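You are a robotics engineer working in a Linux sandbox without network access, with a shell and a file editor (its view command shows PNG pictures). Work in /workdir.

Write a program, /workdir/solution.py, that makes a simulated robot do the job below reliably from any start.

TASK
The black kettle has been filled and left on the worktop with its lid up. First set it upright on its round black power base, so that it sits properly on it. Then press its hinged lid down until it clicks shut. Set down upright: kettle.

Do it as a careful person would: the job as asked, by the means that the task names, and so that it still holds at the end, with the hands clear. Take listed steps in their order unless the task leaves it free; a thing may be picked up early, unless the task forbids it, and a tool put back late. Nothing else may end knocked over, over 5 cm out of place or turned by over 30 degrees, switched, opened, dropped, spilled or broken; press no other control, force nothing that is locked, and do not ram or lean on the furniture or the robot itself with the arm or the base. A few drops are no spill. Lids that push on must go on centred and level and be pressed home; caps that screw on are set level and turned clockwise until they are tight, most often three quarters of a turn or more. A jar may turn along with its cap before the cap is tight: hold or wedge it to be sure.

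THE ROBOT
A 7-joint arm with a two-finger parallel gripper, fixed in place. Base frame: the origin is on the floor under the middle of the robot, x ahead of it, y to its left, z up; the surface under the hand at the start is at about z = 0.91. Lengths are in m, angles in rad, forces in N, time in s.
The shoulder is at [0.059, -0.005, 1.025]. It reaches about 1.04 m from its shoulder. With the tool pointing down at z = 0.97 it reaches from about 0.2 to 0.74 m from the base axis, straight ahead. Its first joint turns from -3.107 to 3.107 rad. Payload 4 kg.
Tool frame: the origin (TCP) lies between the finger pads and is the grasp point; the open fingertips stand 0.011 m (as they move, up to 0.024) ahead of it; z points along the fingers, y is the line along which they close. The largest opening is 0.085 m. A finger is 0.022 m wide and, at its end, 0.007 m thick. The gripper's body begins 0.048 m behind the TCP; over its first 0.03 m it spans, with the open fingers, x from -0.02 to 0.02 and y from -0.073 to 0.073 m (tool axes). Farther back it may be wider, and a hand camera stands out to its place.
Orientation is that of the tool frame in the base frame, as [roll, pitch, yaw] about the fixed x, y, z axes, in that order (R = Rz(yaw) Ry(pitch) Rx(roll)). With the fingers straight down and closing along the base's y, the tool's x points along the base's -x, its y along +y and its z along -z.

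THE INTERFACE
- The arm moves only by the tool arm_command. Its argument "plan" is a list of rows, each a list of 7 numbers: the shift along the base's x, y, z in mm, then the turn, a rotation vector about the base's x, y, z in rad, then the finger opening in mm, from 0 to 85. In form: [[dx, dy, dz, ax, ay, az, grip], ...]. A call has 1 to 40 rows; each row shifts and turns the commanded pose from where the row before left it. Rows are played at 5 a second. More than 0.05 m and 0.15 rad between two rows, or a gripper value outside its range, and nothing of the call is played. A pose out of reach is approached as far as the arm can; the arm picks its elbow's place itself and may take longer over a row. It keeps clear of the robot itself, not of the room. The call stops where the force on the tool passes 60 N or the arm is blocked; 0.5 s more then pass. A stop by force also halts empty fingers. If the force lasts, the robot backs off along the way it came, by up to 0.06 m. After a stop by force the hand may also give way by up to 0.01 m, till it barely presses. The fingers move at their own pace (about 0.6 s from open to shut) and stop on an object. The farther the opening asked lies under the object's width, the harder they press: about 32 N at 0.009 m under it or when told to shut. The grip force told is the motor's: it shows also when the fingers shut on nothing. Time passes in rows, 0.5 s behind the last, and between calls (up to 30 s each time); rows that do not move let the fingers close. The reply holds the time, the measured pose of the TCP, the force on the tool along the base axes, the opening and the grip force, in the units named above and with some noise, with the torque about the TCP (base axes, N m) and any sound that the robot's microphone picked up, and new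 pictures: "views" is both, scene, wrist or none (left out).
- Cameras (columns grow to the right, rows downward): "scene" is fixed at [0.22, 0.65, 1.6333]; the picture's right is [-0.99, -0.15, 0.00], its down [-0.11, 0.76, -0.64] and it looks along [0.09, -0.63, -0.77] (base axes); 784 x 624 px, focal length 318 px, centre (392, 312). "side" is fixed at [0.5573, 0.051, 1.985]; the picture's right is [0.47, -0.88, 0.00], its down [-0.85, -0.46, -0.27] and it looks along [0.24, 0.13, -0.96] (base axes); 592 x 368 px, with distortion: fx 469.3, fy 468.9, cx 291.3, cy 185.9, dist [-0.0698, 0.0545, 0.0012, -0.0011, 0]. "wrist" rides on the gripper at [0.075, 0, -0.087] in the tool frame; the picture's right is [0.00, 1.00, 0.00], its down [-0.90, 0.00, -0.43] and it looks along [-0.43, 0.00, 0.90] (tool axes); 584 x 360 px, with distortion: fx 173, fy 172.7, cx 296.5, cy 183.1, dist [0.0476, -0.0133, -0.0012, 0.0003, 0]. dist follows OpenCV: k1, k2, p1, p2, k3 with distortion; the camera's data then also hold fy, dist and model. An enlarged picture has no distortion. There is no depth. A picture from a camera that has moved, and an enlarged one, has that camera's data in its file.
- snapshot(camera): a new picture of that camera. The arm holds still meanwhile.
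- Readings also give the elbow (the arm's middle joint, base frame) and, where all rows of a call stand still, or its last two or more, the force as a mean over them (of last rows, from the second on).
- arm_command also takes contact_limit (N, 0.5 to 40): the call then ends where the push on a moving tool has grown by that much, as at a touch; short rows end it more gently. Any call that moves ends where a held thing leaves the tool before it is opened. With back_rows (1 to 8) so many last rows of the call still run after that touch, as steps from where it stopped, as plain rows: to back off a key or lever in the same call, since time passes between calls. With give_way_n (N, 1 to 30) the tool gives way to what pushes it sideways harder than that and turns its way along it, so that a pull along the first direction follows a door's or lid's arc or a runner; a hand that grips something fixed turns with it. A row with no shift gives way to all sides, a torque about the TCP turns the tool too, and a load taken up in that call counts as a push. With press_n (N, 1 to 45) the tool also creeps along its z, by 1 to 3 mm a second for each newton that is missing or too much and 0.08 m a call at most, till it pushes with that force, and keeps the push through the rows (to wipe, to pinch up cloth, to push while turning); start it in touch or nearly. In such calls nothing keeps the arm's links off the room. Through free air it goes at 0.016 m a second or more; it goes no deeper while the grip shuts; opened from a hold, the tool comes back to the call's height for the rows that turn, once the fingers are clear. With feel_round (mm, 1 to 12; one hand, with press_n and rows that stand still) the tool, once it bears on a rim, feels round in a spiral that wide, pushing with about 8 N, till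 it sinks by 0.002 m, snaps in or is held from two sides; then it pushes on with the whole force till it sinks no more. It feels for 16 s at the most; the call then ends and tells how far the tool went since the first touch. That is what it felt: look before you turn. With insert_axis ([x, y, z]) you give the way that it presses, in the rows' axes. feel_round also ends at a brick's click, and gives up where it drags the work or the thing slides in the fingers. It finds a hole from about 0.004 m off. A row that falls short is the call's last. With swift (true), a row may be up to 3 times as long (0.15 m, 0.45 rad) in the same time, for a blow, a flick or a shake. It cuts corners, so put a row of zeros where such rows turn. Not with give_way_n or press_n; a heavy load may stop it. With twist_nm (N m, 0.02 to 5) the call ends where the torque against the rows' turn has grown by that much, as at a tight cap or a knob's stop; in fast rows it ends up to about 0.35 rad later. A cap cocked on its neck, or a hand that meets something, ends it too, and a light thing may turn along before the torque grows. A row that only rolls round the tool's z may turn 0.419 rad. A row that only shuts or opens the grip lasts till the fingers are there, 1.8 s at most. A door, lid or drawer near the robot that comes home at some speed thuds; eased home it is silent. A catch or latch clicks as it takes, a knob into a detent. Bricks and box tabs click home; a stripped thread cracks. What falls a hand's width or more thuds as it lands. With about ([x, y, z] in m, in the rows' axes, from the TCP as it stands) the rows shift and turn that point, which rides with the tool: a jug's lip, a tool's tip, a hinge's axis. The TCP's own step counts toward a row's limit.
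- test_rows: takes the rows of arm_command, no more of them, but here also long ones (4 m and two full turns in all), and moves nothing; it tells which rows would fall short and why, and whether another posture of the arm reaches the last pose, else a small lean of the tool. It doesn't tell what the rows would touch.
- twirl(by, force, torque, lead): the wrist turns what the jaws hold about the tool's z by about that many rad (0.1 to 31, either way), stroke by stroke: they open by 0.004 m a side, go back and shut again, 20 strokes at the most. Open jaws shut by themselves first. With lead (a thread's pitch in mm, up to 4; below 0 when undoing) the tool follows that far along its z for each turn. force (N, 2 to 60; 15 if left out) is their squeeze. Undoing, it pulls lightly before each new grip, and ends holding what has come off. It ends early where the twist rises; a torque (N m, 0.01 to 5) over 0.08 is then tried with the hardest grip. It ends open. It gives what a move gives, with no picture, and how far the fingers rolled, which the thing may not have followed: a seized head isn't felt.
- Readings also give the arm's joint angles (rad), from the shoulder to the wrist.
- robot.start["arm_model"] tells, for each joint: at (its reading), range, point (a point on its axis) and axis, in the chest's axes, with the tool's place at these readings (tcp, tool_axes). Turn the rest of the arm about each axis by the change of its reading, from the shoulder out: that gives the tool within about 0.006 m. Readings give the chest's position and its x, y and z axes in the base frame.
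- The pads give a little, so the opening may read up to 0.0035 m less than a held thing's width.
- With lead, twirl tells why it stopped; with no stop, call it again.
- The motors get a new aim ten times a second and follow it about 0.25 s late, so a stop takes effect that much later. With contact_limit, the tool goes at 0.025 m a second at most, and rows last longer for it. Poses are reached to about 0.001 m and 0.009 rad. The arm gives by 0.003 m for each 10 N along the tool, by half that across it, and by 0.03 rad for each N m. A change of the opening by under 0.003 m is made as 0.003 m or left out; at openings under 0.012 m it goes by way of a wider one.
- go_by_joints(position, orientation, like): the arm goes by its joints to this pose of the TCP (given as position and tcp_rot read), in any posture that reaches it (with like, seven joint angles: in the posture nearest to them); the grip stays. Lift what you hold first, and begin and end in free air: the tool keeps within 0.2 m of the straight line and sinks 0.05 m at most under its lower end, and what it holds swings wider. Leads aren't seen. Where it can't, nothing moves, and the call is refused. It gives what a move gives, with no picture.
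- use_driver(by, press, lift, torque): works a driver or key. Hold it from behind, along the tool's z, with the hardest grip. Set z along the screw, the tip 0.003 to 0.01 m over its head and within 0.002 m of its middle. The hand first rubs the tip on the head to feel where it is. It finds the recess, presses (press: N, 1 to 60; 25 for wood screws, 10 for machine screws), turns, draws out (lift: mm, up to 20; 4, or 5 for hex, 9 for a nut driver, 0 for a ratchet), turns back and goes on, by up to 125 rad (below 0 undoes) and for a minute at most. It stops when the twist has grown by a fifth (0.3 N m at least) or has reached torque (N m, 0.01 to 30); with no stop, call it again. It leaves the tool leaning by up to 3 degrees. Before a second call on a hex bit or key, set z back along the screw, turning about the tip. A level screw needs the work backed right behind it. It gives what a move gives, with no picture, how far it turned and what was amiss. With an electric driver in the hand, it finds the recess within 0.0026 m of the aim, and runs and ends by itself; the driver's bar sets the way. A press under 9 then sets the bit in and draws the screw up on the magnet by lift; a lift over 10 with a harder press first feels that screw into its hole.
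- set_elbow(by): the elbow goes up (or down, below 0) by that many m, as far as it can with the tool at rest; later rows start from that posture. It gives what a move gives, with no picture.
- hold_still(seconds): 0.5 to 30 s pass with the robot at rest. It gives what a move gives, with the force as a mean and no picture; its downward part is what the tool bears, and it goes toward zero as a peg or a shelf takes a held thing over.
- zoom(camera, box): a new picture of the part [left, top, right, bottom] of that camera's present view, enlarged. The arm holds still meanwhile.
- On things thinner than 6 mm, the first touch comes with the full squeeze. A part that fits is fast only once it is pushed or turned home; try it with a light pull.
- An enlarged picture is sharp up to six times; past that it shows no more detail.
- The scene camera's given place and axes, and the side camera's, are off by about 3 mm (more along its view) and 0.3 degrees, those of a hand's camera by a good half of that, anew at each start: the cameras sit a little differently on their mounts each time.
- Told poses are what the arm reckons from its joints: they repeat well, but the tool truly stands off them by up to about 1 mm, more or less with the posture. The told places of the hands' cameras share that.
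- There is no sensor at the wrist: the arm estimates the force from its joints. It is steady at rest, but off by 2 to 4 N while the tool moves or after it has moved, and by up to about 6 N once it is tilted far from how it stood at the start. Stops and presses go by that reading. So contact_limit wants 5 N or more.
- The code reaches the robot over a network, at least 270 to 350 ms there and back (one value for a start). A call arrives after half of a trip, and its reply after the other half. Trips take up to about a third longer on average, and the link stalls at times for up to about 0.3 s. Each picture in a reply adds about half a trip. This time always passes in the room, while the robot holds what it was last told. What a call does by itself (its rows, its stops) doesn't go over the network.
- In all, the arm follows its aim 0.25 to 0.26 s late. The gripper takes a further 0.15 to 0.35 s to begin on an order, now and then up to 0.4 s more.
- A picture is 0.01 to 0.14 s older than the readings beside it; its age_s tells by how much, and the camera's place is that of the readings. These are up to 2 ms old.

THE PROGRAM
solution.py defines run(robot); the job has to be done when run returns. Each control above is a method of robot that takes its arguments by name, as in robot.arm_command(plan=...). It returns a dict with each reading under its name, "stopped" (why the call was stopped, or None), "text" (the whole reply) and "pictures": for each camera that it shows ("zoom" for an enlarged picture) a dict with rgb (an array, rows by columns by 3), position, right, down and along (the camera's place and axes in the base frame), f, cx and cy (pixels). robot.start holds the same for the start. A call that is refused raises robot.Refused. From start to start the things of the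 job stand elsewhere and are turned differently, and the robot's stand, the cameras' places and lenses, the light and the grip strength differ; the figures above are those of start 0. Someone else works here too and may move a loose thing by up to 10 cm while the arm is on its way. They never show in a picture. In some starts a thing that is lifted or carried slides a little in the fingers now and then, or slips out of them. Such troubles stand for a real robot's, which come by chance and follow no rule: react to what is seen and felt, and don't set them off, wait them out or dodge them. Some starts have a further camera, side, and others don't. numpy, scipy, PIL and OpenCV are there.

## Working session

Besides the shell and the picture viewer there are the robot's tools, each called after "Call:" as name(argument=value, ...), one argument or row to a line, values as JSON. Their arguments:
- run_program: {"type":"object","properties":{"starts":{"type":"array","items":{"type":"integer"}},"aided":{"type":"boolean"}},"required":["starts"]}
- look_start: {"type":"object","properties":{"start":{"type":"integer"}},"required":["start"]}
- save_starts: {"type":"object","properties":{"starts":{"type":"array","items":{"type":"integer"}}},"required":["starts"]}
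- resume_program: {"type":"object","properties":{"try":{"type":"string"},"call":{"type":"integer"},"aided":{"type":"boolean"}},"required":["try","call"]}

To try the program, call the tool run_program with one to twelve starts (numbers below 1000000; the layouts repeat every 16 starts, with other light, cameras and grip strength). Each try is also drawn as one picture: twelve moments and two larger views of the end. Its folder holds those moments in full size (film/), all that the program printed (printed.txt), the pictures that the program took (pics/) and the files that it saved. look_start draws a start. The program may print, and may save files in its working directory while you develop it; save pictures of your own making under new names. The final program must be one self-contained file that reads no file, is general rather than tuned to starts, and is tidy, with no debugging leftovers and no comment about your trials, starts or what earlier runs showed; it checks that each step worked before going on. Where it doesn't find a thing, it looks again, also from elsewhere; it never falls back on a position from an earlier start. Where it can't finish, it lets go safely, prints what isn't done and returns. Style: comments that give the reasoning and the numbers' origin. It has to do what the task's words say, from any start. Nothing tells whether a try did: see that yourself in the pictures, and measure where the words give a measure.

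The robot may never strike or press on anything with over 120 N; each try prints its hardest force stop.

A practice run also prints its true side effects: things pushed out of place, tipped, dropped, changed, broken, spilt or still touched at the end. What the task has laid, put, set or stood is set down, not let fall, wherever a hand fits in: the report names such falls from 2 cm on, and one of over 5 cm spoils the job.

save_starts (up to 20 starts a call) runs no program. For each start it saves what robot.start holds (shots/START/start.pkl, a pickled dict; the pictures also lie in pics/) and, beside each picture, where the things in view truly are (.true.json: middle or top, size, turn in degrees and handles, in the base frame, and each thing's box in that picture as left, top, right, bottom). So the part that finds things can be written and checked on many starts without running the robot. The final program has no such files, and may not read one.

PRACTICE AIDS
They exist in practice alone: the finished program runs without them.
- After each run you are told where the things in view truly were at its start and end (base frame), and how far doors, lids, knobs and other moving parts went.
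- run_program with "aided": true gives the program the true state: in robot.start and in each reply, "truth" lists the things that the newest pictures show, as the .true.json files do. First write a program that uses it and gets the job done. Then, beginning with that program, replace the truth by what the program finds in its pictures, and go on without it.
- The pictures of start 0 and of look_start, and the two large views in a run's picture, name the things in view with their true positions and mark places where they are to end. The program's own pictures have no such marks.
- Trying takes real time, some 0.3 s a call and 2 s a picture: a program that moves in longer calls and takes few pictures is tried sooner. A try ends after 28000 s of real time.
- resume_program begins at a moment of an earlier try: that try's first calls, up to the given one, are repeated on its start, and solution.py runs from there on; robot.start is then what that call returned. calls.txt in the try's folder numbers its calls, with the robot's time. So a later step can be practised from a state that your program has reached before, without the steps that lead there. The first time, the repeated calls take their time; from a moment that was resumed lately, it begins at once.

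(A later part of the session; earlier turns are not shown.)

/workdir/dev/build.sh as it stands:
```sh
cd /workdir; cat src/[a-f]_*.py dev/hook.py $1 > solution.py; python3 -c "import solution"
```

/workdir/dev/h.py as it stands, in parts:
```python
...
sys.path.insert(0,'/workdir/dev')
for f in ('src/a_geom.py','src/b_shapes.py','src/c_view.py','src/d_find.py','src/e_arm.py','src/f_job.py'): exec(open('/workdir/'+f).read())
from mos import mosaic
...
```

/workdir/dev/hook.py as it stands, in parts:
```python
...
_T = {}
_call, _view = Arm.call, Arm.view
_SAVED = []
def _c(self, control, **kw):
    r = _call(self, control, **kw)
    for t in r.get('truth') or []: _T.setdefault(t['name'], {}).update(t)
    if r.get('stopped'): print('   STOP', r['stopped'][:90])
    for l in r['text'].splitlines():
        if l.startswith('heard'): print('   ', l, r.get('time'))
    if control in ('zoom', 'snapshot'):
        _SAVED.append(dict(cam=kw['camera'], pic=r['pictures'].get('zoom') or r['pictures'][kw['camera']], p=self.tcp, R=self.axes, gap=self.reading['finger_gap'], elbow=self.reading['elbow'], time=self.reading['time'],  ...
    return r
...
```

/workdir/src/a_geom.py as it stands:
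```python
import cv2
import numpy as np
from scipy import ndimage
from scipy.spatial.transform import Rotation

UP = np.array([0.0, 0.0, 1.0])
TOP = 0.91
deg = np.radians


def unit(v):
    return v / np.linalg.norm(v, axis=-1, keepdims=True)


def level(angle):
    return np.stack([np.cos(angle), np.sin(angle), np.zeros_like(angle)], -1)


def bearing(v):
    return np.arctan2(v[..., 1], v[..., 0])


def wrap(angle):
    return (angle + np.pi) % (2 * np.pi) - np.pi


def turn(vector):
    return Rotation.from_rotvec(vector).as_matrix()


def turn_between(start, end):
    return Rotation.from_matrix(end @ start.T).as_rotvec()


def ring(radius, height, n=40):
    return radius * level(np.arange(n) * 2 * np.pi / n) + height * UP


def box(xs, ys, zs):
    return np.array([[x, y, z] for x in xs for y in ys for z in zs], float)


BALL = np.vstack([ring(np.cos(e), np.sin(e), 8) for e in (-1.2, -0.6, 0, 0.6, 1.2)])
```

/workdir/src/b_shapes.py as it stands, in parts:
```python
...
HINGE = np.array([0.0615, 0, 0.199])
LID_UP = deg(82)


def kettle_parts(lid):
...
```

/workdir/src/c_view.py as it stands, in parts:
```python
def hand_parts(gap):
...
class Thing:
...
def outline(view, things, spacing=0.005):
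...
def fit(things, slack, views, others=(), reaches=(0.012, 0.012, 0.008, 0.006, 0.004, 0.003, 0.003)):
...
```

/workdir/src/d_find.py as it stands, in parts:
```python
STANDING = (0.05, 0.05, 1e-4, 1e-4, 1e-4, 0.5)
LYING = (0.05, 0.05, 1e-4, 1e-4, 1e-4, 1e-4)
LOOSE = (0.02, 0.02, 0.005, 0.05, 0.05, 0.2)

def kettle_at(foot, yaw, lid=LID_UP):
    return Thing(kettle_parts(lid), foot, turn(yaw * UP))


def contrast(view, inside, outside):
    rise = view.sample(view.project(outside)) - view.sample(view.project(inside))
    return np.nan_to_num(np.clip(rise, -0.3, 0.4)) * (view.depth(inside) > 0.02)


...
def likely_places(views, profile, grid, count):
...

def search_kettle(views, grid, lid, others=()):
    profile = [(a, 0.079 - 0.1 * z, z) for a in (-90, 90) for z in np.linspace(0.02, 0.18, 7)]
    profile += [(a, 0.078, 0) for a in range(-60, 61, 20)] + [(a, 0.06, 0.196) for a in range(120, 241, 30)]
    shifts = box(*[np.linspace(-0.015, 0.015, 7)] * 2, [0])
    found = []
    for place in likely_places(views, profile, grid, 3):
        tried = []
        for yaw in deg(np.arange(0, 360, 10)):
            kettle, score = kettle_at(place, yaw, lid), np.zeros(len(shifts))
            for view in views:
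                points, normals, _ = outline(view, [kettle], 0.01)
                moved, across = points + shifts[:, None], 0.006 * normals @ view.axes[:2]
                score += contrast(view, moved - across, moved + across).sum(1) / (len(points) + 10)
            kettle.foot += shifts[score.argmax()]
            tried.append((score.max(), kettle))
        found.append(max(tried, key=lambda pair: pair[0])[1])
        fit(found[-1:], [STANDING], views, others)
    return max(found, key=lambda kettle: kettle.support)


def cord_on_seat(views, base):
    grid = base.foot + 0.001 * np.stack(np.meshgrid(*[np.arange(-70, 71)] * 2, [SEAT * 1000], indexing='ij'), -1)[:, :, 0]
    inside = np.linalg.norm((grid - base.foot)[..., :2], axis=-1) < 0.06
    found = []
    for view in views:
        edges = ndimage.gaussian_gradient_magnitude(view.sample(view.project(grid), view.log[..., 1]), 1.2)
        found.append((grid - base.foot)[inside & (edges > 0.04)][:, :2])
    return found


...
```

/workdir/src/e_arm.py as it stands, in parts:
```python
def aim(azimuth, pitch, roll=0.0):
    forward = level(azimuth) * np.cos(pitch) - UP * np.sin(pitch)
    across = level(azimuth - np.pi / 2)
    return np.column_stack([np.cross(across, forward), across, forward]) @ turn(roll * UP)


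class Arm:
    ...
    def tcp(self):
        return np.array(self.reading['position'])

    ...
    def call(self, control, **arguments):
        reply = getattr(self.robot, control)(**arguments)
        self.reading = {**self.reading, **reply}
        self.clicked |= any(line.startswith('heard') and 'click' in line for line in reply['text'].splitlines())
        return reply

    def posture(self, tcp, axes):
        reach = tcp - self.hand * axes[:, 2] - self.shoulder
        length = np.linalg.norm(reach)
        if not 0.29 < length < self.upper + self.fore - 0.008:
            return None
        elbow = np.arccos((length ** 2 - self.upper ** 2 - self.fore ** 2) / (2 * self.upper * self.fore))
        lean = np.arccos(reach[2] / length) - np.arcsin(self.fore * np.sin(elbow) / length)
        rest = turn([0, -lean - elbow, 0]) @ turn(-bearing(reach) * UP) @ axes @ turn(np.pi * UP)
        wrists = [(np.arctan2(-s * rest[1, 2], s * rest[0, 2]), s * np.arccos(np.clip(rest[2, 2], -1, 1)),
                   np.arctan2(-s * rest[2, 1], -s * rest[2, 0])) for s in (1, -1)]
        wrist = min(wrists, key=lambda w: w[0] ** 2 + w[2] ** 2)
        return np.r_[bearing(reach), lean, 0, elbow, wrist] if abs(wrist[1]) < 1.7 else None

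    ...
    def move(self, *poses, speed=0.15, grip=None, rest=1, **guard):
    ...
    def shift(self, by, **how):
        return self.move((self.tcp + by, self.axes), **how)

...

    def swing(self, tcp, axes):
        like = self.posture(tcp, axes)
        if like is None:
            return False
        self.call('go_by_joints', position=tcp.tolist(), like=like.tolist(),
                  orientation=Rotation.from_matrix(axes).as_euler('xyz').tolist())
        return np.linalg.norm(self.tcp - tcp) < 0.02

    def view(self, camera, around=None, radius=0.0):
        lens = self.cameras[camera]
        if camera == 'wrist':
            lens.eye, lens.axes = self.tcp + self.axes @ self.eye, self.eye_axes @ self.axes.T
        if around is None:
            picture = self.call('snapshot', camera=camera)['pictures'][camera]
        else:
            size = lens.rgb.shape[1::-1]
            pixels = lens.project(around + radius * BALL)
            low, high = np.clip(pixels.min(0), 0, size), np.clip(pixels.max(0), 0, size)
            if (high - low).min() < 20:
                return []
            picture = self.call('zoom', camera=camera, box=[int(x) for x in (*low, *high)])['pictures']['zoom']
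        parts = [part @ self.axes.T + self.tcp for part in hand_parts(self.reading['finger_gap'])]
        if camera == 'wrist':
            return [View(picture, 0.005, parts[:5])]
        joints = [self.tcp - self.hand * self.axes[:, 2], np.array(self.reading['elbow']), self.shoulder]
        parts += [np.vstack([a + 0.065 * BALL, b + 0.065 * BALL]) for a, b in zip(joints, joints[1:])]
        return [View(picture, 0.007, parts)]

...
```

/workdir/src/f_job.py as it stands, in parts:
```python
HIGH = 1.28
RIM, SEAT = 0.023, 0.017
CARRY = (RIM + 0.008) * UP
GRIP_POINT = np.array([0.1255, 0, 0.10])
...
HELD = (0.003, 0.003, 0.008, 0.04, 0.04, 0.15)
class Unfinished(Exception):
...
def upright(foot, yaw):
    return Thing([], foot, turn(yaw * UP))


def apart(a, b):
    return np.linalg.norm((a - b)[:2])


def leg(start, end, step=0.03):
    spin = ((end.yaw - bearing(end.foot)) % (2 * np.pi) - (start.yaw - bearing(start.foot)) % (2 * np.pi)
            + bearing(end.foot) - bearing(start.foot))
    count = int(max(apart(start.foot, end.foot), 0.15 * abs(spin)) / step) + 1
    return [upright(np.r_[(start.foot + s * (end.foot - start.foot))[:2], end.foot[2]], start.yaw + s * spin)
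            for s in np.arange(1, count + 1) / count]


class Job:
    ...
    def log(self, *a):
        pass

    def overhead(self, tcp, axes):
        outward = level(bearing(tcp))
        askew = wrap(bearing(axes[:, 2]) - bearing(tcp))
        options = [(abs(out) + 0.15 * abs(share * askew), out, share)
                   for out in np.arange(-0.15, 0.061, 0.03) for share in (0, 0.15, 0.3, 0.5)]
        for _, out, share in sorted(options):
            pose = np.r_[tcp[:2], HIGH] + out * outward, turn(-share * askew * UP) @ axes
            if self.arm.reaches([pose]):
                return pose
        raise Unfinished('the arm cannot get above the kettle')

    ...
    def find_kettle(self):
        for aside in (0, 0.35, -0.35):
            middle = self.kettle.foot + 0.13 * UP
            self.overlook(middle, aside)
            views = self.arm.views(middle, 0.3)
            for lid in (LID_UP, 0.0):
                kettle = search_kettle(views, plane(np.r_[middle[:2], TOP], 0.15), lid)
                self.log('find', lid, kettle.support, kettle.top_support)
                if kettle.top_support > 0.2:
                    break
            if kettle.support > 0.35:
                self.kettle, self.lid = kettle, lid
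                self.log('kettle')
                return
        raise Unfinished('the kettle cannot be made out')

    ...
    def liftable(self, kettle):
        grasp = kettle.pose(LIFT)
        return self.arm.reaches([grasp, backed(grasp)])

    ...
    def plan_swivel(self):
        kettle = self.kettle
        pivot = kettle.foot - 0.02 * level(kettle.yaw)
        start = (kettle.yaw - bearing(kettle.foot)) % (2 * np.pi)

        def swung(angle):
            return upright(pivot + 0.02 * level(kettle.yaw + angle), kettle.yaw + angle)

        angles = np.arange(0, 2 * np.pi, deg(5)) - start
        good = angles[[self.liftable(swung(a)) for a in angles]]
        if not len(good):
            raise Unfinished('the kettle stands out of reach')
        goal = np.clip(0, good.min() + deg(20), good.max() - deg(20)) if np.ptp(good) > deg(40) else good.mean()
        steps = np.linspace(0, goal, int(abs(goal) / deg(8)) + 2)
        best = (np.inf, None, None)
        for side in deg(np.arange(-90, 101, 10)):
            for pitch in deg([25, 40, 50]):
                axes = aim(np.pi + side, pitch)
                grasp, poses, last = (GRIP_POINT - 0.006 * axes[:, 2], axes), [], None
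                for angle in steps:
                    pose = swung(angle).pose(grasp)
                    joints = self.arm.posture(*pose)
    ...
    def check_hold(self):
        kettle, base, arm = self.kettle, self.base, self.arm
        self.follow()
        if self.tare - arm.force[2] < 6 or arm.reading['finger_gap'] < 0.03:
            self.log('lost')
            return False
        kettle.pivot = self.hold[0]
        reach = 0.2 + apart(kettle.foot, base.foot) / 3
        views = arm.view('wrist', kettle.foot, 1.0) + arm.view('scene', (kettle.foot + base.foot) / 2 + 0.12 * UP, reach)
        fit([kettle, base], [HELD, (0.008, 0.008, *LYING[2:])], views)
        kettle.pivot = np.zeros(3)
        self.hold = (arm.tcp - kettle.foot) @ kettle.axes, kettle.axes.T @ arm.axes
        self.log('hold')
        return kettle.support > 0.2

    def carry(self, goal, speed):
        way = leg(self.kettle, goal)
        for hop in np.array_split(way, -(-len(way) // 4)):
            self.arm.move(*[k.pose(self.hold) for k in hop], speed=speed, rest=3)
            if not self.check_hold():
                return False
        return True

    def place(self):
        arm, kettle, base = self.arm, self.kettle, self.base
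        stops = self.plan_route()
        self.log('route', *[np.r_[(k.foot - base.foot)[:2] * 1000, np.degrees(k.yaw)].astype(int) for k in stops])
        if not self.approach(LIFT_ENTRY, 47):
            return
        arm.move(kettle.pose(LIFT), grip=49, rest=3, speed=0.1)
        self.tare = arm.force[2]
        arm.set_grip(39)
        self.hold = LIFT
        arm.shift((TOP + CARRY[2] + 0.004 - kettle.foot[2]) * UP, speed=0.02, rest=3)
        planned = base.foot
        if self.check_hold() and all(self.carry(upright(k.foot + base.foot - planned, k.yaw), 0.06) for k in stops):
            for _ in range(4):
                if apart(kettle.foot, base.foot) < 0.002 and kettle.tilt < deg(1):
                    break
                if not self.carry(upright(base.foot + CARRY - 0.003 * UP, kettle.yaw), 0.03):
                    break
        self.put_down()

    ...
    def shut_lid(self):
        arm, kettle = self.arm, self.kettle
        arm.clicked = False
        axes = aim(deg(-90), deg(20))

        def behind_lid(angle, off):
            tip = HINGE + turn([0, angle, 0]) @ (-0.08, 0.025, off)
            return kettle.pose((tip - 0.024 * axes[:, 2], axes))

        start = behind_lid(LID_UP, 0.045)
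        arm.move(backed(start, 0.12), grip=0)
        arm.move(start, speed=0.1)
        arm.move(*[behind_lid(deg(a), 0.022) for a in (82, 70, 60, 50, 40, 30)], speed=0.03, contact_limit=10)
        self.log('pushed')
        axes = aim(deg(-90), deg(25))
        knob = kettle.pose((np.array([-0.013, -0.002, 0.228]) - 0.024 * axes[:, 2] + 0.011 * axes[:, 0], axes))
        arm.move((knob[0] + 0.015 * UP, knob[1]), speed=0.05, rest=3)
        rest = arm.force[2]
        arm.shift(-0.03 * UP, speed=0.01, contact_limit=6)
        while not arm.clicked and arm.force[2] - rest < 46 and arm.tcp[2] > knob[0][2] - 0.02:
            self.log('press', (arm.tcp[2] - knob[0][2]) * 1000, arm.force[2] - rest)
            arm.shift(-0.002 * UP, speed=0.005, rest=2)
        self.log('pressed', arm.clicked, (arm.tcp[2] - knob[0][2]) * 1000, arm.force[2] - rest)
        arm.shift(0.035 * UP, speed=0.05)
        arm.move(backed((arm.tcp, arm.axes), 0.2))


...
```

View /workdir/runs/019_start14/film.png

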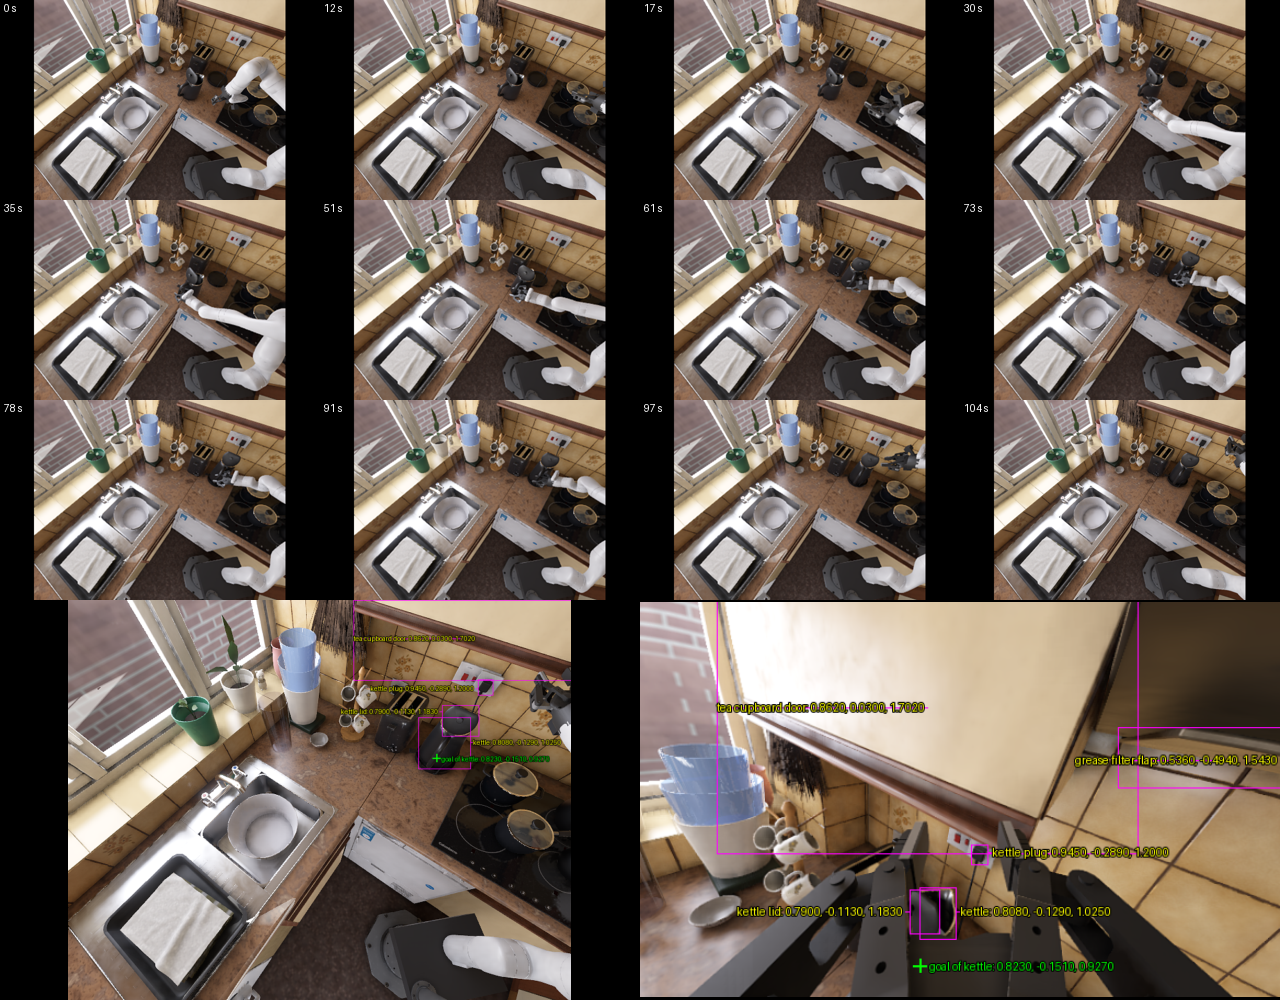

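```bash
cd /workdir && python3 - <<'EOF'
s=open('src/e_arm.py').read()
s=s.replace("if not 0.29 < length","if not 0.262 < length").replace("abs(wrist[1]) < 1.7","abs(wrist[1]) < 1.8")
a=s.index("    def swing("); b=s.index("    def view(")
s=s[:a]+'''    def swing(self, tcp, axes):
        like = self.posture(tcp, axes)
        if like is None:
            return False
        stops = [(tcp, axes, like)]
        if abs(like - self.reading['joint angles'])[[2, 4]].max() > 1.4:
            heading = bearing(self.tcp + tcp)
            straight = 0.5 * level(heading) + 1.28 * UP, aim(heading, deg(13))
            stops.insert(0, (*straight, self.posture(*straight) * [1, 1, 0, 1, 0, 0, 0]))
        for position, orientation, joints in stops:
            if self.call('go_by_joints', position=position.tolist(), like=joints.tolist(),
                         orientation=Rotation.from_matrix(orientation).as_euler('xyz').tolist())['stopped']:
                return False
        return np.linalg.norm(self.tcp - tcp) < 0.02

'''+s[b:]
open('src/e_arm.py','w').write(s)

s=open('src/d_find.py').read()
a=s.index("def kettle_at("); b=s.index("def contrast(")
s=s[:a]+'''def kettle_at(foot, yaw, lid, base=None):
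    away = 1.0 if base is None else apart(foot, base.foot)
    height, axes = 0.0, turn(yaw * UP)
    if away < 0.09:
        height = SEAT if away < 0.011 else RIM
    elif away < 0.166:
        tilt = np.arctan2(RIM, away - 0.01)
        height, axes = 0.078 * np.sin(tilt), turn(tilt * level(bearing(foot - base.foot) + np.pi / 2)) @ axes
    return Thing(kettle_parts(lid), np.r_[foot[:2], TOP + height], axes)


'''+s[b:]
a=s.index("def search_kettle("); b=s.index("def cord_on_seat(")
s=s[:a]+'''def best_match(views, candidates, shifts):
    tried = []
    for thing in candidates:
        score = np.zeros(len(shifts))
        for view in views:
            points, normals, _ = outline(view, [thing], 0.01)
            moved, across = points + shifts[:, None], 0.006 * normals @ view.axes[:2]
            score += contrast(view, moved - across, moved + across).sum(1) / (len(points) + 10)
        thing.foot = thing.foot + shifts[score.argmax()]
        tried.append((score.max(), thing))
    return max(tried, key=lambda pair: pair[0])[1]


def search_kettle(views, grid, lid, base=None):
    profile = [(a, 0.079 - 0.1 * z, z) for a in (-90, 90) for z in np.linspace(0.02, 0.18, 7)]
    profile += [(a, 0.078, 0) for a in range(-60, 61, 20)] + [(a, 0.06, 0.196) for a in range(120, 241, 30)]
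    shifts = box(*[np.linspace(-0.02, 0.02, 9)] * 2, [0])
    if base is not None:
        grid = grid + RIM * UP * (apart(grid, base.foot) < 0.13)[..., None]
    found = []
    for place in likely_places(views, profile, grid, 3):
        kettle = best_match(views, [kettle_at(place, yaw, lid, base) for yaw in deg(np.arange(0, 360, 10))], shifts)
        fit([kettle], [STANDING if kettle.foot[2] == TOP else LOOSE], views)
        found.append(kettle)
    return max(found, key=lambda kettle: kettle.support)


'''+s[b:]
open('src/d_find.py','w').write(s)

s=open('src/a_geom.py').read()
s=s.replace("def wrap(","""def apart(a, b):
    return np.linalg.norm((a - b)[..., :2], axis=-1)


def wrap(""")
open('src/a_geom.py','w').write(s)
s=open('src/b_shapes.py').read()
s=s.replace("LID_UP = deg(82)\n","LID_UP = deg(82)\nRIM, SEAT = 0.023, 0.017\n")
open('src/b_shapes.py','w').write(s)

s=open('src/f_job.py').read()
s=s.replace("RIM, SEAT = 0.023, 0.017\n","").replace("CARRY = (RIM + 0.008)","CARRY = (RIM + 0.01)")
s=s.replace('''def apart(a, b):
    return np.linalg.norm((a - b)[:2])


''','')
s=s.replace('''        options = [(abs(out) + 0.15 * abs(share * askew), out, share)
                   for out in np.arange(-0.15, 0.061, 0.03) for share in (0, 0.15, 0.3, 0.5)]
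        for _, out, share in sorted(options):
            pose = np.r_[tcp[:2], HIGH] + out * outward, turn(-share * askew * UP) @ axes
''','''        options = [(abs(radius - apart(tcp, 0)) + 0.15 * abs(share * askew), radius, share)
                   for radius in np.arange(0.38, 0.621, 0.02) for share in (0, 0.15, 0.3, 0.5)]
        for _, radius, share in sorted(options):
            pose = radius * outward + HIGH * UP, turn(-share * askew * UP) @ axes
''')
s=s.replace("0.15), lid)\n","0.15), lid, self.base)\n")
s=s.replace('''        good = angles[[self.liftable(swung(a)) for a in angles]]
        if not len(good):
            raise Unfinished('the kettle stands out of reach')
        goal = np.clip(0, good.min() + deg(20), good.max() - deg(20)) if np.ptp(good) > deg(40) else good.mean()
''','''        margin = ndimage.distance_transform_edt([self.liftable(swung(a)) for a in angles])
        if not margin.any():
            raise Unfinished('the kettle stands out of reach')
        goal = min(angles[margin >= min(5, margin.max())], key=abs)
''')
a=s.index("        kettle.pivot = self.hold[0]"); b=s.index("    def place(")
s=s[:a]+'''        reach = 0.2 + apart(kettle.foot, base.foot) / 3
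        views = arm.view('wrist', kettle.foot, 1.0) + arm.view('scene', (kettle.foot + base.foot) / 2 + 0.12 * UP, reach)
        swings = [turn(angle * UP) for angle in deg(np.arange(-39, 40, 3))]
        bar = kettle.pose((GRIP_POINT, np.eye(3)))[0]
        match = best_match(views, [Thing(kettle.parts, bar + swing @ (kettle.foot - bar), swing @ kettle.axes) for swing in swings],
                           box([0], [0], np.arange(-0.024, 0.001, 0.003)))
        self.log('match', np.degrees(wrap(match.yaw - kettle.yaw)), 1000 * (match.foot[2] - kettle.foot[2]))
        kettle.foot, kettle.axes, kettle.pivot = match.foot, match.axes, self.hold[0]
        fit([kettle, base], [HELD, (0.008, 0.008, *LYING[2:])], views)
        kettle.pivot = np.zeros(3)
        self.hold = (arm.tcp - kettle.foot) @ kettle.axes, kettle.axes.T @ arm.axes
        self.log('hold')
        return kettle.support > 0.2

    def carry(self, goal, speed):
        way = leg(self.kettle, goal)
        for hop in np.array_split(way, -(-len(way) // 4)):
            levelled = upright(np.r_[self.kettle.foot[:2], goal.foot[2]], self.kettle.yaw)
            self.arm.move(*[k.pose(self.hold) for k in (levelled, *hop)], speed=speed, rest=3)
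            if not self.check_hold():
                return False
        return True

'''+s[b:]
s=s.replace("(TOP + CARRY[2] + 0.004 - kettle.foot[2])","(TOP + CARRY[2] + 0.002 - kettle.foot[2])")
s=s.replace('''                break
            return
''','''                break
            return
        else:
            return
''')
s=s.replace("arm.shift(-0.002 * UP, speed=0.005, rest=2)","arm.shift(-0.003 * UP, speed=0.01, rest=2)\n            depth += 0.003")
s=s.replace("        while not arm.clicked","        depth = 0.0\n        while not arm.clicked").replace("arm.shift(0.035 * UP, speed=0.05)","arm.shift((depth + 0.03) * UP, speed=0.05)")
open('src/f_job.py','w').write(s)

s=open('dev/hook.py').read()
s=s.replace("""def _c(self, control, **kw):
    r = _call(self, control, **kw)
""","""def _fk(m, q, chest):
    R = np.eye(3); t = np.zeros(3); P = []
    for i in range(7):
        p = np.array(m['point'][i]) + chest; P.append(R @ p + t)
        r = turn(unit(np.array(m['axis'][i])) * (q[i] - m['at'][i])); t = t + R @ (p - r @ p); R = R @ r
    return R @ (np.array(m['tcp']) + chest) + t, R @ np.array(m['tool_axes']).T, P
def _c(self, control, **kw):
    q0 = np.array(self.reading['joint angles'])
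    r = _call(self, control, **kw)
    if control == 'go_by_joints':
        q1 = np.array(r['joint angles']); pts = []
        for s in np.linspace(0, 1, 15):
            p, R, P = _fk(self.robot.start['arm_model'], q0 + s * (q1 - q0), np.array(self.robot.start['chest position']))
            pts += [np.vstack(hand_parts(0.085)) @ R.T + p]
        pts = np.vstack(pts); far = apart(pts, 0) > 0.42
        print('   swing', q0, q1, 'far top %.2f low %.2f' % (pts[far, 2].max(), pts[:, 2].min()))
""")
open('dev/hook.py','w').write(s)
EOF
cat > dev/x2.py <<'EOF'
_plan = Job.plan_route
def _pr(self):
    stops = _plan(self); b = self.base.foot
    if len(self.cord) > 300:
        U, V = level(deg(45)), level(deg(-45))
        off = 0.025; y = deg(135 if _T['kettle base']['yaw'] > 56 else 105)
        return [upright(b + CARRY + off * U - 0.19 * V, y), upright(b + CARRY + off * U - 0.09 * V, y), upright(b + CARRY + off * U - 0.03 * V, y), upright(b + CARRY + off * U, y), upright(b + CARRY, min(y, deg(120)))]
    return stops
Job.plan_route = _pr
EOF
sh dev/build.sh dev/x2.py
```

```text
(no output)
```

Call:
run_program(
  starts=[2,13,14],
  aided=true,
)

```text
start 2: the program ran to its end; ended at 113 s after 62 calls; force stops 0; side effects: none; picture: runs/020_start2/film.png
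truly, at the start (base frame, m): kettle middle [0.625, 0.229, 1.008], turned 119.0 degrees; kettle base top [0.805, -0.117, 0.927], turned 55.0 degrees; kettle lid middle [0.614, 0.248, 1.166], turned to 81.9 degrees (shut 0.0, open 82.0); hob power key middle [0.332, -0.028, 0.916], slid to -0.0 (shut 0.0, open 0.002); hob minus key middle [0.303, -0.056, 0.916], slid to -0.0 (shut 0.0, open 0.002); hob plus key middle [0.275, -0.084, 0.916], slid to -0.0 (shut 0.0, open 0.002); kettle switch middle [0.697, 0.297, 0.932], turned to -0.0 degrees (shut 0.0, open 14.0); pan lid middle [0.403, -0.233, 1.021], turned -135.0 degrees; dryer water tank middle [0.636, 0.131, 0.762], slid to 0.0 (shut 0.0, open 0.26); hob one zone key middle [0.233, -0.127, 0.916], slid to -0.0 (shut 0.0, open 0.002); saucepan middle [0.387, -0.287, 0.967], turned -107.0 degrees; dryer dial middle [0.336, -0.008, 0.762], turned to 0.0 degrees (shut 0.0, open 300.0); kettle cord middle [0.819, -0.138, 1.03]; pan lid middle [0.608, -0.29, 1.031], turned -135.0 degrees; hob two zone key middle [0.204, -0.155, 0.916], slid to -0.0 (shut 0.0, open 0.002); kettle base middle [0.805, -0.117, 0.921], turned 55.0 degrees
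truly, at the end (base frame, m): kettle middle [0.828, -0.103, 1.028], turned 107.0 degrees; kettle base top [0.838, -0.148, 0.927], turned 73.0 degrees; kettle lid middle [0.829, -0.069, 1.185], turned to 82.0 degrees (shut 0.0, open 82.0); pan lid middle [0.403, -0.233, 1.021], turned -135.0 degrees; pan lid middle [0.608, -0.29, 1.031], turned -135.0 degrees; saucepan middle [0.387, -0.287, 0.967], turned -107.0 degrees; stew pan middle [0.608, -0.29, 0.964], turned -135.0 degrees; hob power key middle [0.332, -0.028, 0.916], slid to -0.0 (shut 0.0, open 0.002); grease filter flap middle [0.536, -0.423, 1.543], turned to 0.4 degrees (shut 0.0, open 70.0); hob minus key middle [0.303, -0.056, 0.916], slid to -0.0 (shut 0.0, open 0.002); kettle plug middle [0.945, -0.219, 1.2], turned -135.0 degrees; kettle cord middle [0.849, -0.194, 1.003]; hob plus key middle [0.275, -0.084, 0.916], slid to -0.0 (shut 0.0, open 0.002)
truly, parts that move: kettle lid turns from 0 (shut) to 82 (open) degrees: 81.9 at the start, 81.8 to 82 on the way, 82 at the end; hob power key slides from 0 (shut) to 2 (open) mm: -0 at the start, -0 to -0 on the way, -0 at the end; hob minus key slides from 0 (shut) to 2 (open) mm: -0 at the start, -0 to -0 on the way, -0 at the end; hob plus key slides from 0 (shut) to 2 (open) mm: -0 at the start, -0 to -0 on the way, -0 at the end; kettle switch turns from 0 (shut) to 14 (open) degrees: -0 at the start, -0 to -0 on the way, 0 at the end; dryer water tank slides from 0 (shut) to 260 (open) mm: 0 at the start, 0 to 0 on the way, 0 at the end; hob one zone key slides from 0 (shut) to 2 (open) mm: -0 at the start, -0 to -0 on the way, -0 at the end; dryer dial turns from 0 (shut) to 300 (open) degrees: 0 at the start, 0 to 0 on the way, 0 at the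 end
43] y105 ln[ 0.4 -0.4] s0.59 B s0.41 k-b[-114  144   33] | eK[  0   0 -10] ey-0.3 eB[-8  8] T k-b[-122  153   43] ln[1.2 0.1] by55 lid82 | F[  0   1 -14] g45.2/19
 60.2 match     -6.0 0.0
 60.2 hold      K [742 -30 945] y101 ln[ 0.6 -1.6] s0.56 B s0.09 k-b[-56  78  35] | eK[ 0  0 -8] ey-0.3 eB[-7  9] T k-b[-63  87  43] ln[ 1.3 -1. ] by55 lid82 | F[ -1   3 -12] g45.2/17
 64.9 match     -6.0 -3.0
 64.9 hold      K [783 -72 948] y102 ln[ 0.3 -1.5] s0.58 B s0.68 k-b[-20  45  38] | eK[ 0 -1 -3] ey0.3 eB[-2  2] T k-b[-22  47  41] ln[ 0.3 -1.2] by56 lid82 | F[  0   0 -12] g45.6/18
 68.4 match     -6.0 -15.0
 68.4 hold      K [ 809 -100  932] y102 ln[-0.9 -2.3] s0.45 B s0.73 k-b[ 3 18 22] | eK[ -1   2 -15] ey0.1 eB[-11  13] T k-b[-8 29 36] ln[ 0.3 -1.8] by62 lid82 | F[  0   3 -12] g45.6/18
 72.4 match     -6.0 0.0
 72.4 hold      K [ 810 -116  947] y105 ln[0.4 2.2] s0.52 B s0.68 k-b[-5 12 37] | eK[-1  2 -6] ey-0.5 eB[-4  5] T k-b[-9 15 44] ln[1.2 2.2] by63 lid82 | F[  0   2 -13] g45.6/18
 76.8 match     -3.0 -12.0
 76.8 hold      K [ 817 -128  937] y106 ln[-0.   0.5] s0.56 B s0.66 k-b[-4  6 27] | eK[-2 -1 -8] ey-0.7 eB[-6  5] T k-b[-7 11 35] ln[0.5 1. ] by67 lid82 | F[ -1   2 -10] g45.2/17
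 80.6 match     -6.0 -3.0
 80.6 hold      K [ 819 -135  940] y105 ln[-0.  -0.2] s0.58 B s0.64 k-b[-5  1 30] | eK[-1  0 -7] ey0.4 eB[-6  6] T k-b[-11   7  37] ln[ 0.6 -0. ] by68 lid82 | F[ -2   2 -12] g45.2/18
 83.7 match     -6.0 -6.0
 83.7 hold      K [ 821 -137  941] y104 ln[ 0.2 -0.7] s0.58 B s0.66 k-b[-5  0 31] | eK[-1 -1 -6] ey0.0 eB[-5  5] T k-b[-9  7 37] ln[ 0.2 -0.5] by69 lid82 | F[ -1   2 -12] g45.2/18
 86.7 match     -6.0 -6.0
 86.7 hold      K [ 822 -138  942] y103 ln[-0.1 -0.4] s0.59 B s0.60 k-b[-5  3 32] | eK[-4 -1 -6] ey-0.8 eB[-5  4] T k-b[-6  7 37] ln[0.3 0.2] by69 lid82 | F[ -2   1 -11] g45.2/18
   STOP stopped in row 13: the force on the tool changed by as much as was asked; the commanded po
 91.2 down      K [ 822 -141  932] y103 ln[ 2.5 -1.1] s0.59 B s0.60 k-b[-4 -1 22] | eK[-7  0 -7] ey-1.9 eB[-9  6] T k-b[-6  4 28] ln[ 3.8 -0.2] by71 lid82 | F[ 2  3 -8] g44.4/15
   swing [-2.7 -0.3 -1.8  1.5  1.8 -1.3 -1.4] [-0.1 -0.4  0.1  2.2  0.1  0.  -0.1] far top 1.53 low 1.25
   swing [-0.1 -0.4  0.1  2.2  0.1  0.  -0.1] [-0.2 -0.3  0.   1.9 -0.   0.5  0.1] far top 1.43 low 1.25
112.0 seated?   K [ 833 -142  931] y108 ln[ 3.8 -4.5] s0.55 B s0.66 k-b[-4  5 21] | eK[ 1 -1 -2] ey0.7 eB[0 1] T k-b[-5  7 22] ln[ 3.6 -4. ] by73 lid82 | F[0 2 0] g46.1/0
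112.0 top       0.65

start 13: the program ran to its end; ended at 149 s after 72 calls; force stops 0; side effects: none; picture: runs/020_start13/film.png
truly, at the start (base frame, m): kettle middle [0.68, 0.1, 1.008], turned 157.0 degrees; kettle base top [0.887, -0.221, 0.927], turned 52.0 degrees; kettle lid middle [0.659, 0.108, 1.166], turned to 81.9 degrees (shut 0.0, open 82.0); hob power key middle [0.367, -0.063, 0.916], slid to -0.0 (shut 0.0, open 0.002); hob minus key middle [0.339, -0.091, 0.916], slid to -0.0 (shut 0.0, open 0.002); hob plus key middle [0.31, -0.12, 0.916], slid to -0.0 (shut 0.0, open 0.002); hob one zone key middle [0.268, -0.162, 0.916], slid to -0.0 (shut 0.0, open 0.002); pan lid middle [0.438, -0.269, 1.021], turned -135.0 degrees; hob two zone key middle [0.24, -0.19, 0.916], slid to -0.0 (shut 0.0, open 0.002); hob three zone key middle [0.211, -0.218, 0.916], slid to -0.0 (shut 0.0, open 0.002); saucepan middle [0.422, -0.322, 0.967], turned -107.0 degrees; dryer dial middle [0.371, -0.043, 0.762], turned to 0.0 degrees (shut 0.0, open 300.0); hob four zone key middle [0.183, -0.247, 0.916], slid to -0.0 (shut 0.0, open 0.002); kettle switch middle [0.695, 0.198, 0.932], turned to -0.0 degrees (shut 0.0, open 14.0); pan lid middle [0.643, -0.325, 1.031], turned -135.0 degrees
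truly, at the end (base frame, m): kettle middle [0.88, -0.212, 1.024], turned 113.0 degrees; kettle base top [0.895, -0.246, 0.927], turned 76.0 degrees; kettle lid middle [0.891, -0.238, 1.125], turned to -0.0 degrees (shut 0.0, open 82.0); pan lid middle [0.643, -0.325, 1.031], turned -135.0 degrees; pan lid middle [0.438, -0.269, 1.021], turned -135.0 degrees; stew pan middle [0.643, -0.325, 0.964], turned -135.0 degrees; kettle plug middle [0.981, -0.254, 1.2], turned -135.0 degrees; kettle cord middle [0.872, -0.274, 1.022]; saucepan middle [0.422, -0.322, 0.967], turned -107.0 degrees; grease filter flap middle [0.571, -0.458, 1.543], turned to 0.4 degrees (shut 0.0, open 70.0); kettle socket switch middle [1.023, -0.222, 1.2], turned to 16.0 degrees (shut 0.0, open 16.0)
truly, parts that move: kettle lid turns from 0 (shut) to 82 (open) degrees: 81.9 at the start, -0 to 81.9 on the way, -0 at the end; hob power key slides from 0 (shut) to 2 (open) mm: -0 at the start, -0 to -0 on the way, -0 at the end; hob minus key slides from 0 (shut) to 2 (open) mm: -0 at the start, -0 to -0 on the way, -0 at the end; hob plus key slides from 0 (shut) to 2 (open) mm: -0 at the start, -0 to -0 on the way, -0 at the end; hob one zone key slides from 0 (shut) to 2 (open) mm: -0 at the start, -0 to -0 on the way, -0 at the end; hob two zone key slides from 0 (shut) to 2 (open) mm: -0 at the start, -0 to -0 on the way, -0 at the end; hob three zone key slides from 0 (shut) to 2 (open) mm: -0 at the start, -0 to -0 on the way, -0 at the end; dryer dial turns from 0 (shut) to 300 (open) degrees: 0 at the start, 0 to 0 on the way, 0 at the end
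d      K [ 902 -197  930] y105 ln[ 0.2 -0.3] s0.63 B s0.53 k-b[14 19 20] | eK[ 4  2 -5] ey0.1 eB[0 5] T k-b[10 22 25] ln[ 1.1 -0.6] by53 lid82 | F[ -2   4 -12] g45.1/21
   STOP stopped in row 8: the arm was blocked; the commanded pose is now the measured one
 80.8 match     0.0 0.0
 80.8 hold      K [ 898 -215  929] y109 ln[0.7 0.7] s0.60 B s0.52 k-b[ 8 10 19] | eK[ 3  1 -5] ey-0.1 eB[-2  7] T k-b[ 3 16 24] ln[1.3 0.7] by62 lid82 | F[ -2   4 -11] g45.1/19
 84.4 match     -3.0 0.0
 84.4 hold      K [ 895 -222  927] y111 ln[-0.7  0.2] s0.59 B s0.49 k-b[ 1 12 17] | eK[ 2  1 -6] ey-0.0 eB[-1  5] T k-b[-3 16 23] ln[0.1 0.5] by68 lid82 | F[ -1   4 -14] g45.1/19
 87.8 match     -3.0 -3.0
 87.8 hold      K [ 895 -232  926] y113 ln[-0.8 -0.4] s0.61 B s0.50 k-b[ 1  8 16] | eK[ 3  3 -6] ey-0.0 eB[-2  4] T k-b[-4 10 21] ln[ 0.6 -0.6] by72 lid82 | F[  0   3 -13] g45.1/18
   STOP stopped in row 8: the arm was blocked; the commanded pose is now the measured one
 91.8 lost      K [ 892 -241  922] y113 ln[-0.3 -1.2] s0.61 B s0.50 k-b[-2 -1 12] | eK[-1  0 -6] ey-1.5 eB[0 6] T k-b[-1  6 17] ln[ 0.7 -0.6] by76 lid82 | F[-1  4 -9] g45.1/19
   STOP stopped in row 8: the force on the tool changed by as much as was asked; the commanded pos
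 94.1 down      K [ 893 -240  921] y113 ln[ 0.2 -0.9] s0.61 B s0.50 k-b[-2  0 11] | eK[-1  1 -6] ey-0.9 eB[0 6] T k-b[-2  5 18] ln[ 1.7 -0.3] by76 lid82 | F[-2  4 -7] g44.9/17
   swing [-0.3  0.1  0.2  1.4 -0.8  1.   1.2] [-0.2 -0.   0.1  1.7 -0.1  0.5  0.1] far top 1.46 low 1.24
110.4 seated?   K [ 895 -241  925] y114 ln[-0.3  0.2] s0.69 B s0.51 k-b[-2  6 15] | eK[ 3  1 -1] ey0.4 eB[2 0] T k-b[-2  5 16] ln[ 0.1 -0. ] by76 lid82 | F[-2  3 -2] g46.8/0
110.4 top       0.8
122.0 pushed    K [ 895 -241  925] y114 ln[-0.3  0.2] s0.69 B s0.51 k-b[-2  6 15] | eK[ 3  1 -1] ey0.4 eB[2 0] T k-b[-2  5 16] ln[ 0.1 -0. ] by76 lid3 | F[ 2  2 -1] g0.0/26 q[-0.6  0.9  0.1  0.6 -1.3  1.1  1.3]
   STOP stopped in row 13: the force on the tool changed by as much as was asked; the commanded po
127.1 press     2.31 -0.2
128.8 press     1.81 2.5
130.4 press     1.51 3.9
132.0 press     1.11 6.5
133.6 press     0.81 8.6
    heard: click 135.3
135.3 pressed   1.0 -1.79 9.7
   swing [-0.9  0.3  0.2  1.3 -1.2  1.5  1.6] [-0.3 -0.   0.   1.7 -0.1  0.5  0.1] far top 1.44 low 1.19
147.6 seated?   K [ 895 -241  925] y113 ln[-0.2 -0.1] s0.64 B s0.50 k-b[-2  5 15] | eK[ 3  0 -1] ey-0.1 eB[2 0] T k-b[-2  5 16] ln[ 0.1 -0. ] by76 lid-0 | F[-1  3 -2] g0.0/27
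147.6 top       0.0

start 14: the program ran to its end; ended at 111 s after 59 calls; force stops 0; side effects: none; picture: runs/020_start14/film.png
truly, at the start (base frame, m): kettle middle [0.71, 0.178, 1.008], turned 108.0 degrees; kettle base top [0.823, -0.149, 0.927], turned 58.0 degrees; kettle lid middle [0.703, 0.199, 1.166], turned to 81.9 degrees (shut 0.0, open 82.0); hob power key middle [0.332, -0.098, 0.916], slid to -0.0 (shut 0.0, open 0.002); hob minus key middle [0.303, -0.127, 0.916], slid to -0.0 (shut 0.0, open 0.002); hob plus key middle [0.275, -0.155, 0.916], slid to -0.0 (shut 0.0, open 0.002); dryer water tank middle [0.636, 0.06, 0.762], slid to 0.0 (shut 0.0, open 0.26); pan lid middle [0.403, -0.304, 1.021], turned -135.0 degrees; kettle switch middle [0.794, 0.231, 0.932], turned to -0.0 degrees (shut 0.0, open 14.0); dryer dial middle [0.336, -0.079, 0.762], turned to 0.0 degrees (shut 0.0, open 300.0); hob one zone key middle [0.233, -0.197, 0.916], slid to -0.0 (shut 0.0, open 0.002); kettle cord middle [0.827, -0.192, 1.03]; saucepan middle [0.387, -0.357, 0.967], turned -107.0 degrees; toaster browning dial middle [0.892, 0.048, 0.948], turned to 100.0 degrees (shut 0.0, open 250.0); kettle base middle [0.823, -0.149, 0.921], turned 58.0 degrees; pan lid middle [0.608, -0.361, 1.031], turned -135.0 degrees
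truly, at the end (base frame, m): kettle middle [0.809, -0.129, 1.024], turned 126.0 degrees; kettle base top [0.823, -0.153, 0.927], turned 61.0 degrees; kettle lid middle [0.795, -0.112, 1.182], turned to 81.9 degrees (shut 0.0, open 82.0); pan lid middle [0.403, -0.304, 1.021], turned -135.0 degrees; pan lid middle [0.608, -0.361, 1.031], turned -135.0 degrees; kettle cord middle [0.817, -0.21, 1.03]; hob power key middle [0.332, -0.098, 0.916], slid to -0.0 (shut 0.0, open 0.002); saucepan middle [0.387, -0.357, 0.967], turned -107.0 degrees; stew pan middle [0.608, -0.361, 0.964], turned -135.0 degrees; hob minus key middle [0.303, -0.127, 0.916], slid to -0.0 (shut 0.0, open 0.002); hob plus key middle [0.275, -0.155, 0.916], slid to -0.0 (shut 0.0, open 0.002)
truly, parts that move: kettle lid turns from 0 (shut) to 82 (open) degrees: 81.9 at the start, 81.8 to 82 on the way, 81.9 at the end; hob power key slides from 0 (shut) to 2 (open) mm: -0 at the start, -0 to -0 on the way, -0 at the end; hob minus key slides from 0 (shut) to 2 (open) mm: -0 at the start, -0 to -0 on the way, -0 at the end; hob plus key slides from 0 (shut) to 2 (open) mm: -0 at the start, -0 to -0 on the way, -0 at the end; dryer water tank slides from 0 (shut) to 260 (open) mm: 0 at the start, 0 to 0 on the way, 0 at the end; kettle switch turns from 0 (shut) to 14 (open) degrees: -0 at the start, -0 to -0 on the way, 0 at the end; dryer dial turns from 0 (shut) to 300 (open) degrees: 0 at the start, 0 to 0 on the way, 0 at the end; hob one zone key slides from 0 (shut) to 2 (open) mm: -0 at the start, -0 to -0 on the way, -0 at the end
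old      K [680  46 919] y108 ln[-0.6 -0. ] s0.25 B s0.68 k-b[-148  188    9] | eK[-34 -20 -11] ey-22.2 eB[5 7] T k-b[-109  214   21] ln[-0.7 -1.4] by58 lid82 | F[  1   2 -15] g45.5/26
 56.8 match     15.0 0.0
 56.8 hold      K [734  46 948] y158 ln[ 0.1 -0.7] s0.67 B s0.57 k-b[-89 187  38] | eK[ 4  4 -6] ey0.2 eB[0 8] T k-b[-92 191  44] ln[ 0.6 -0.7] by58 lid82 | F[  1   2 -16] g45.2/25
 62.1 match     3.0 0.0
 62.1 hold      K [781 -56 949] y137 ln[0.5 0.9] s0.63 B s0.35 k-b[-42  93  39] | eK[ 3 -1  1] ey-0.6 eB[1 0] T k-b[-45  94  38] ln[0.1 1.1] by58 lid82 | F[  2   3 -15] g45.2/25
 66.9 match     3.0 0.0
 66.9 hold      K [ 820 -110  944] y136 ln[ 0.2 -0.2] s0.63 B s0.54 k-b[-6 41 34] | eK[ 1 -2  2] ey-0.4 eB[ 3 -2] T k-b[-4 40 33] ln[-0.4  0.5] by58 lid82 | F[  2   0 -16] g45.2/24
 70.4 match     0.0 0.0
 70.4 hold      K [ 840 -137  943] y133 ln[-0.1 -0.8] s0.63 B s0.64 k-b[13 15 33] | eK[ 0 -1  1] ey-1.0 eB[ 4 -3] T k-b[16 13 32] ln[-0.3 -0.3] by58 lid82 | F[  1   1 -15] g45.2/24
 75.1 match     3.0 0.0
 75.1 hold      K [ 836 -146  943] y123 ln[0.  1.6] s0.68 B s0.66 k-b[ 9  6 33] | eK[ 1 -1  0] ey-0.9 eB[ 5 -3] T k-b[13  4 33] ln[0.  2.2] by58 lid82 | F[  1   0 -15] g44.7/24
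 78.5 match     3.0 -3.0
 78.5 hold      K [ 831 -150  940] y125 ln[0.3 0.2] s0.69 B s0.65 k-b[ 4  3 30] | eK[ 1 -1  0] ey-0.9 eB[ 5 -4] T k-b[ 8  1 30] ln[0.2 0.7] by59 lid82 | F[  3   2 -14] g44.7/24
 81.4 match     0.0 0.0
 81.4 hold      K [ 828 -154  940] y125 ln[0.1 0.1] s0.70 B s0.66 k-b[ 0  2 30] | eK[ 2 -2  1] ey-0.7 eB[ 4 -4] T k-b[ 3  0 29] ln[-0.3  0.6] by61 lid82 | F[  2   1 -15] g44.7/24
 84.3 match     0.0 -3.0
 84.3 hold      K [ 827 -155  940] y125 ln[-0.2 -0.1] s0.70 B s0.67 k-b[ 0  1 30] | eK[ 1 -2  1] ey-0.8 eB[ 4 -3] T k-b[ 3  0 29] ln[-0.5  0.6] by61 lid82 | F[  3   1 -15] g44.7/25
   STOP stopped in row 12: the force on the tool changed by as much as was asked; the commanded po
 88.7 down      K [ 827 -157  927] y125 ln[ 0.7 -0.3] s0.70 B s0.67 k-b[ 0 -1 17] | eK[ 0 -1  0] ey-1.4 eB[ 4 -3] T k-b[ 4 -3 18] ln[1.2 0. ] by61 lid82 | F[  2   2 -10] g44.4/23
   swing [-1.2  0.2 -0.8  1.5  2.4 -0.9 -1.8] [-0.1 -0.4  0.1  2.2  0.3  0.  -0.3] far top 1.48 low 1.25
   swing [-0.1 -0.4  0.1  2.2  0.3  0.  -0.3] [-0.2 -0.2  0.   1.8 -0.1  0.5  0.1] far top 1.43 low 1.25
109.9 seated?   K [ 830 -151  925] y129 ln[-0.9 -1.4] s0.45 B s0.68 k-b[-6  4 15] | eK[ 2  3 -1] ey2.8 eB[13 -3] T k-b[ 5 -1 16] ln[-0.   0.1] by61 lid82 | F[ 0  0 -1] g48.7/0
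109.9 top       0.53
```

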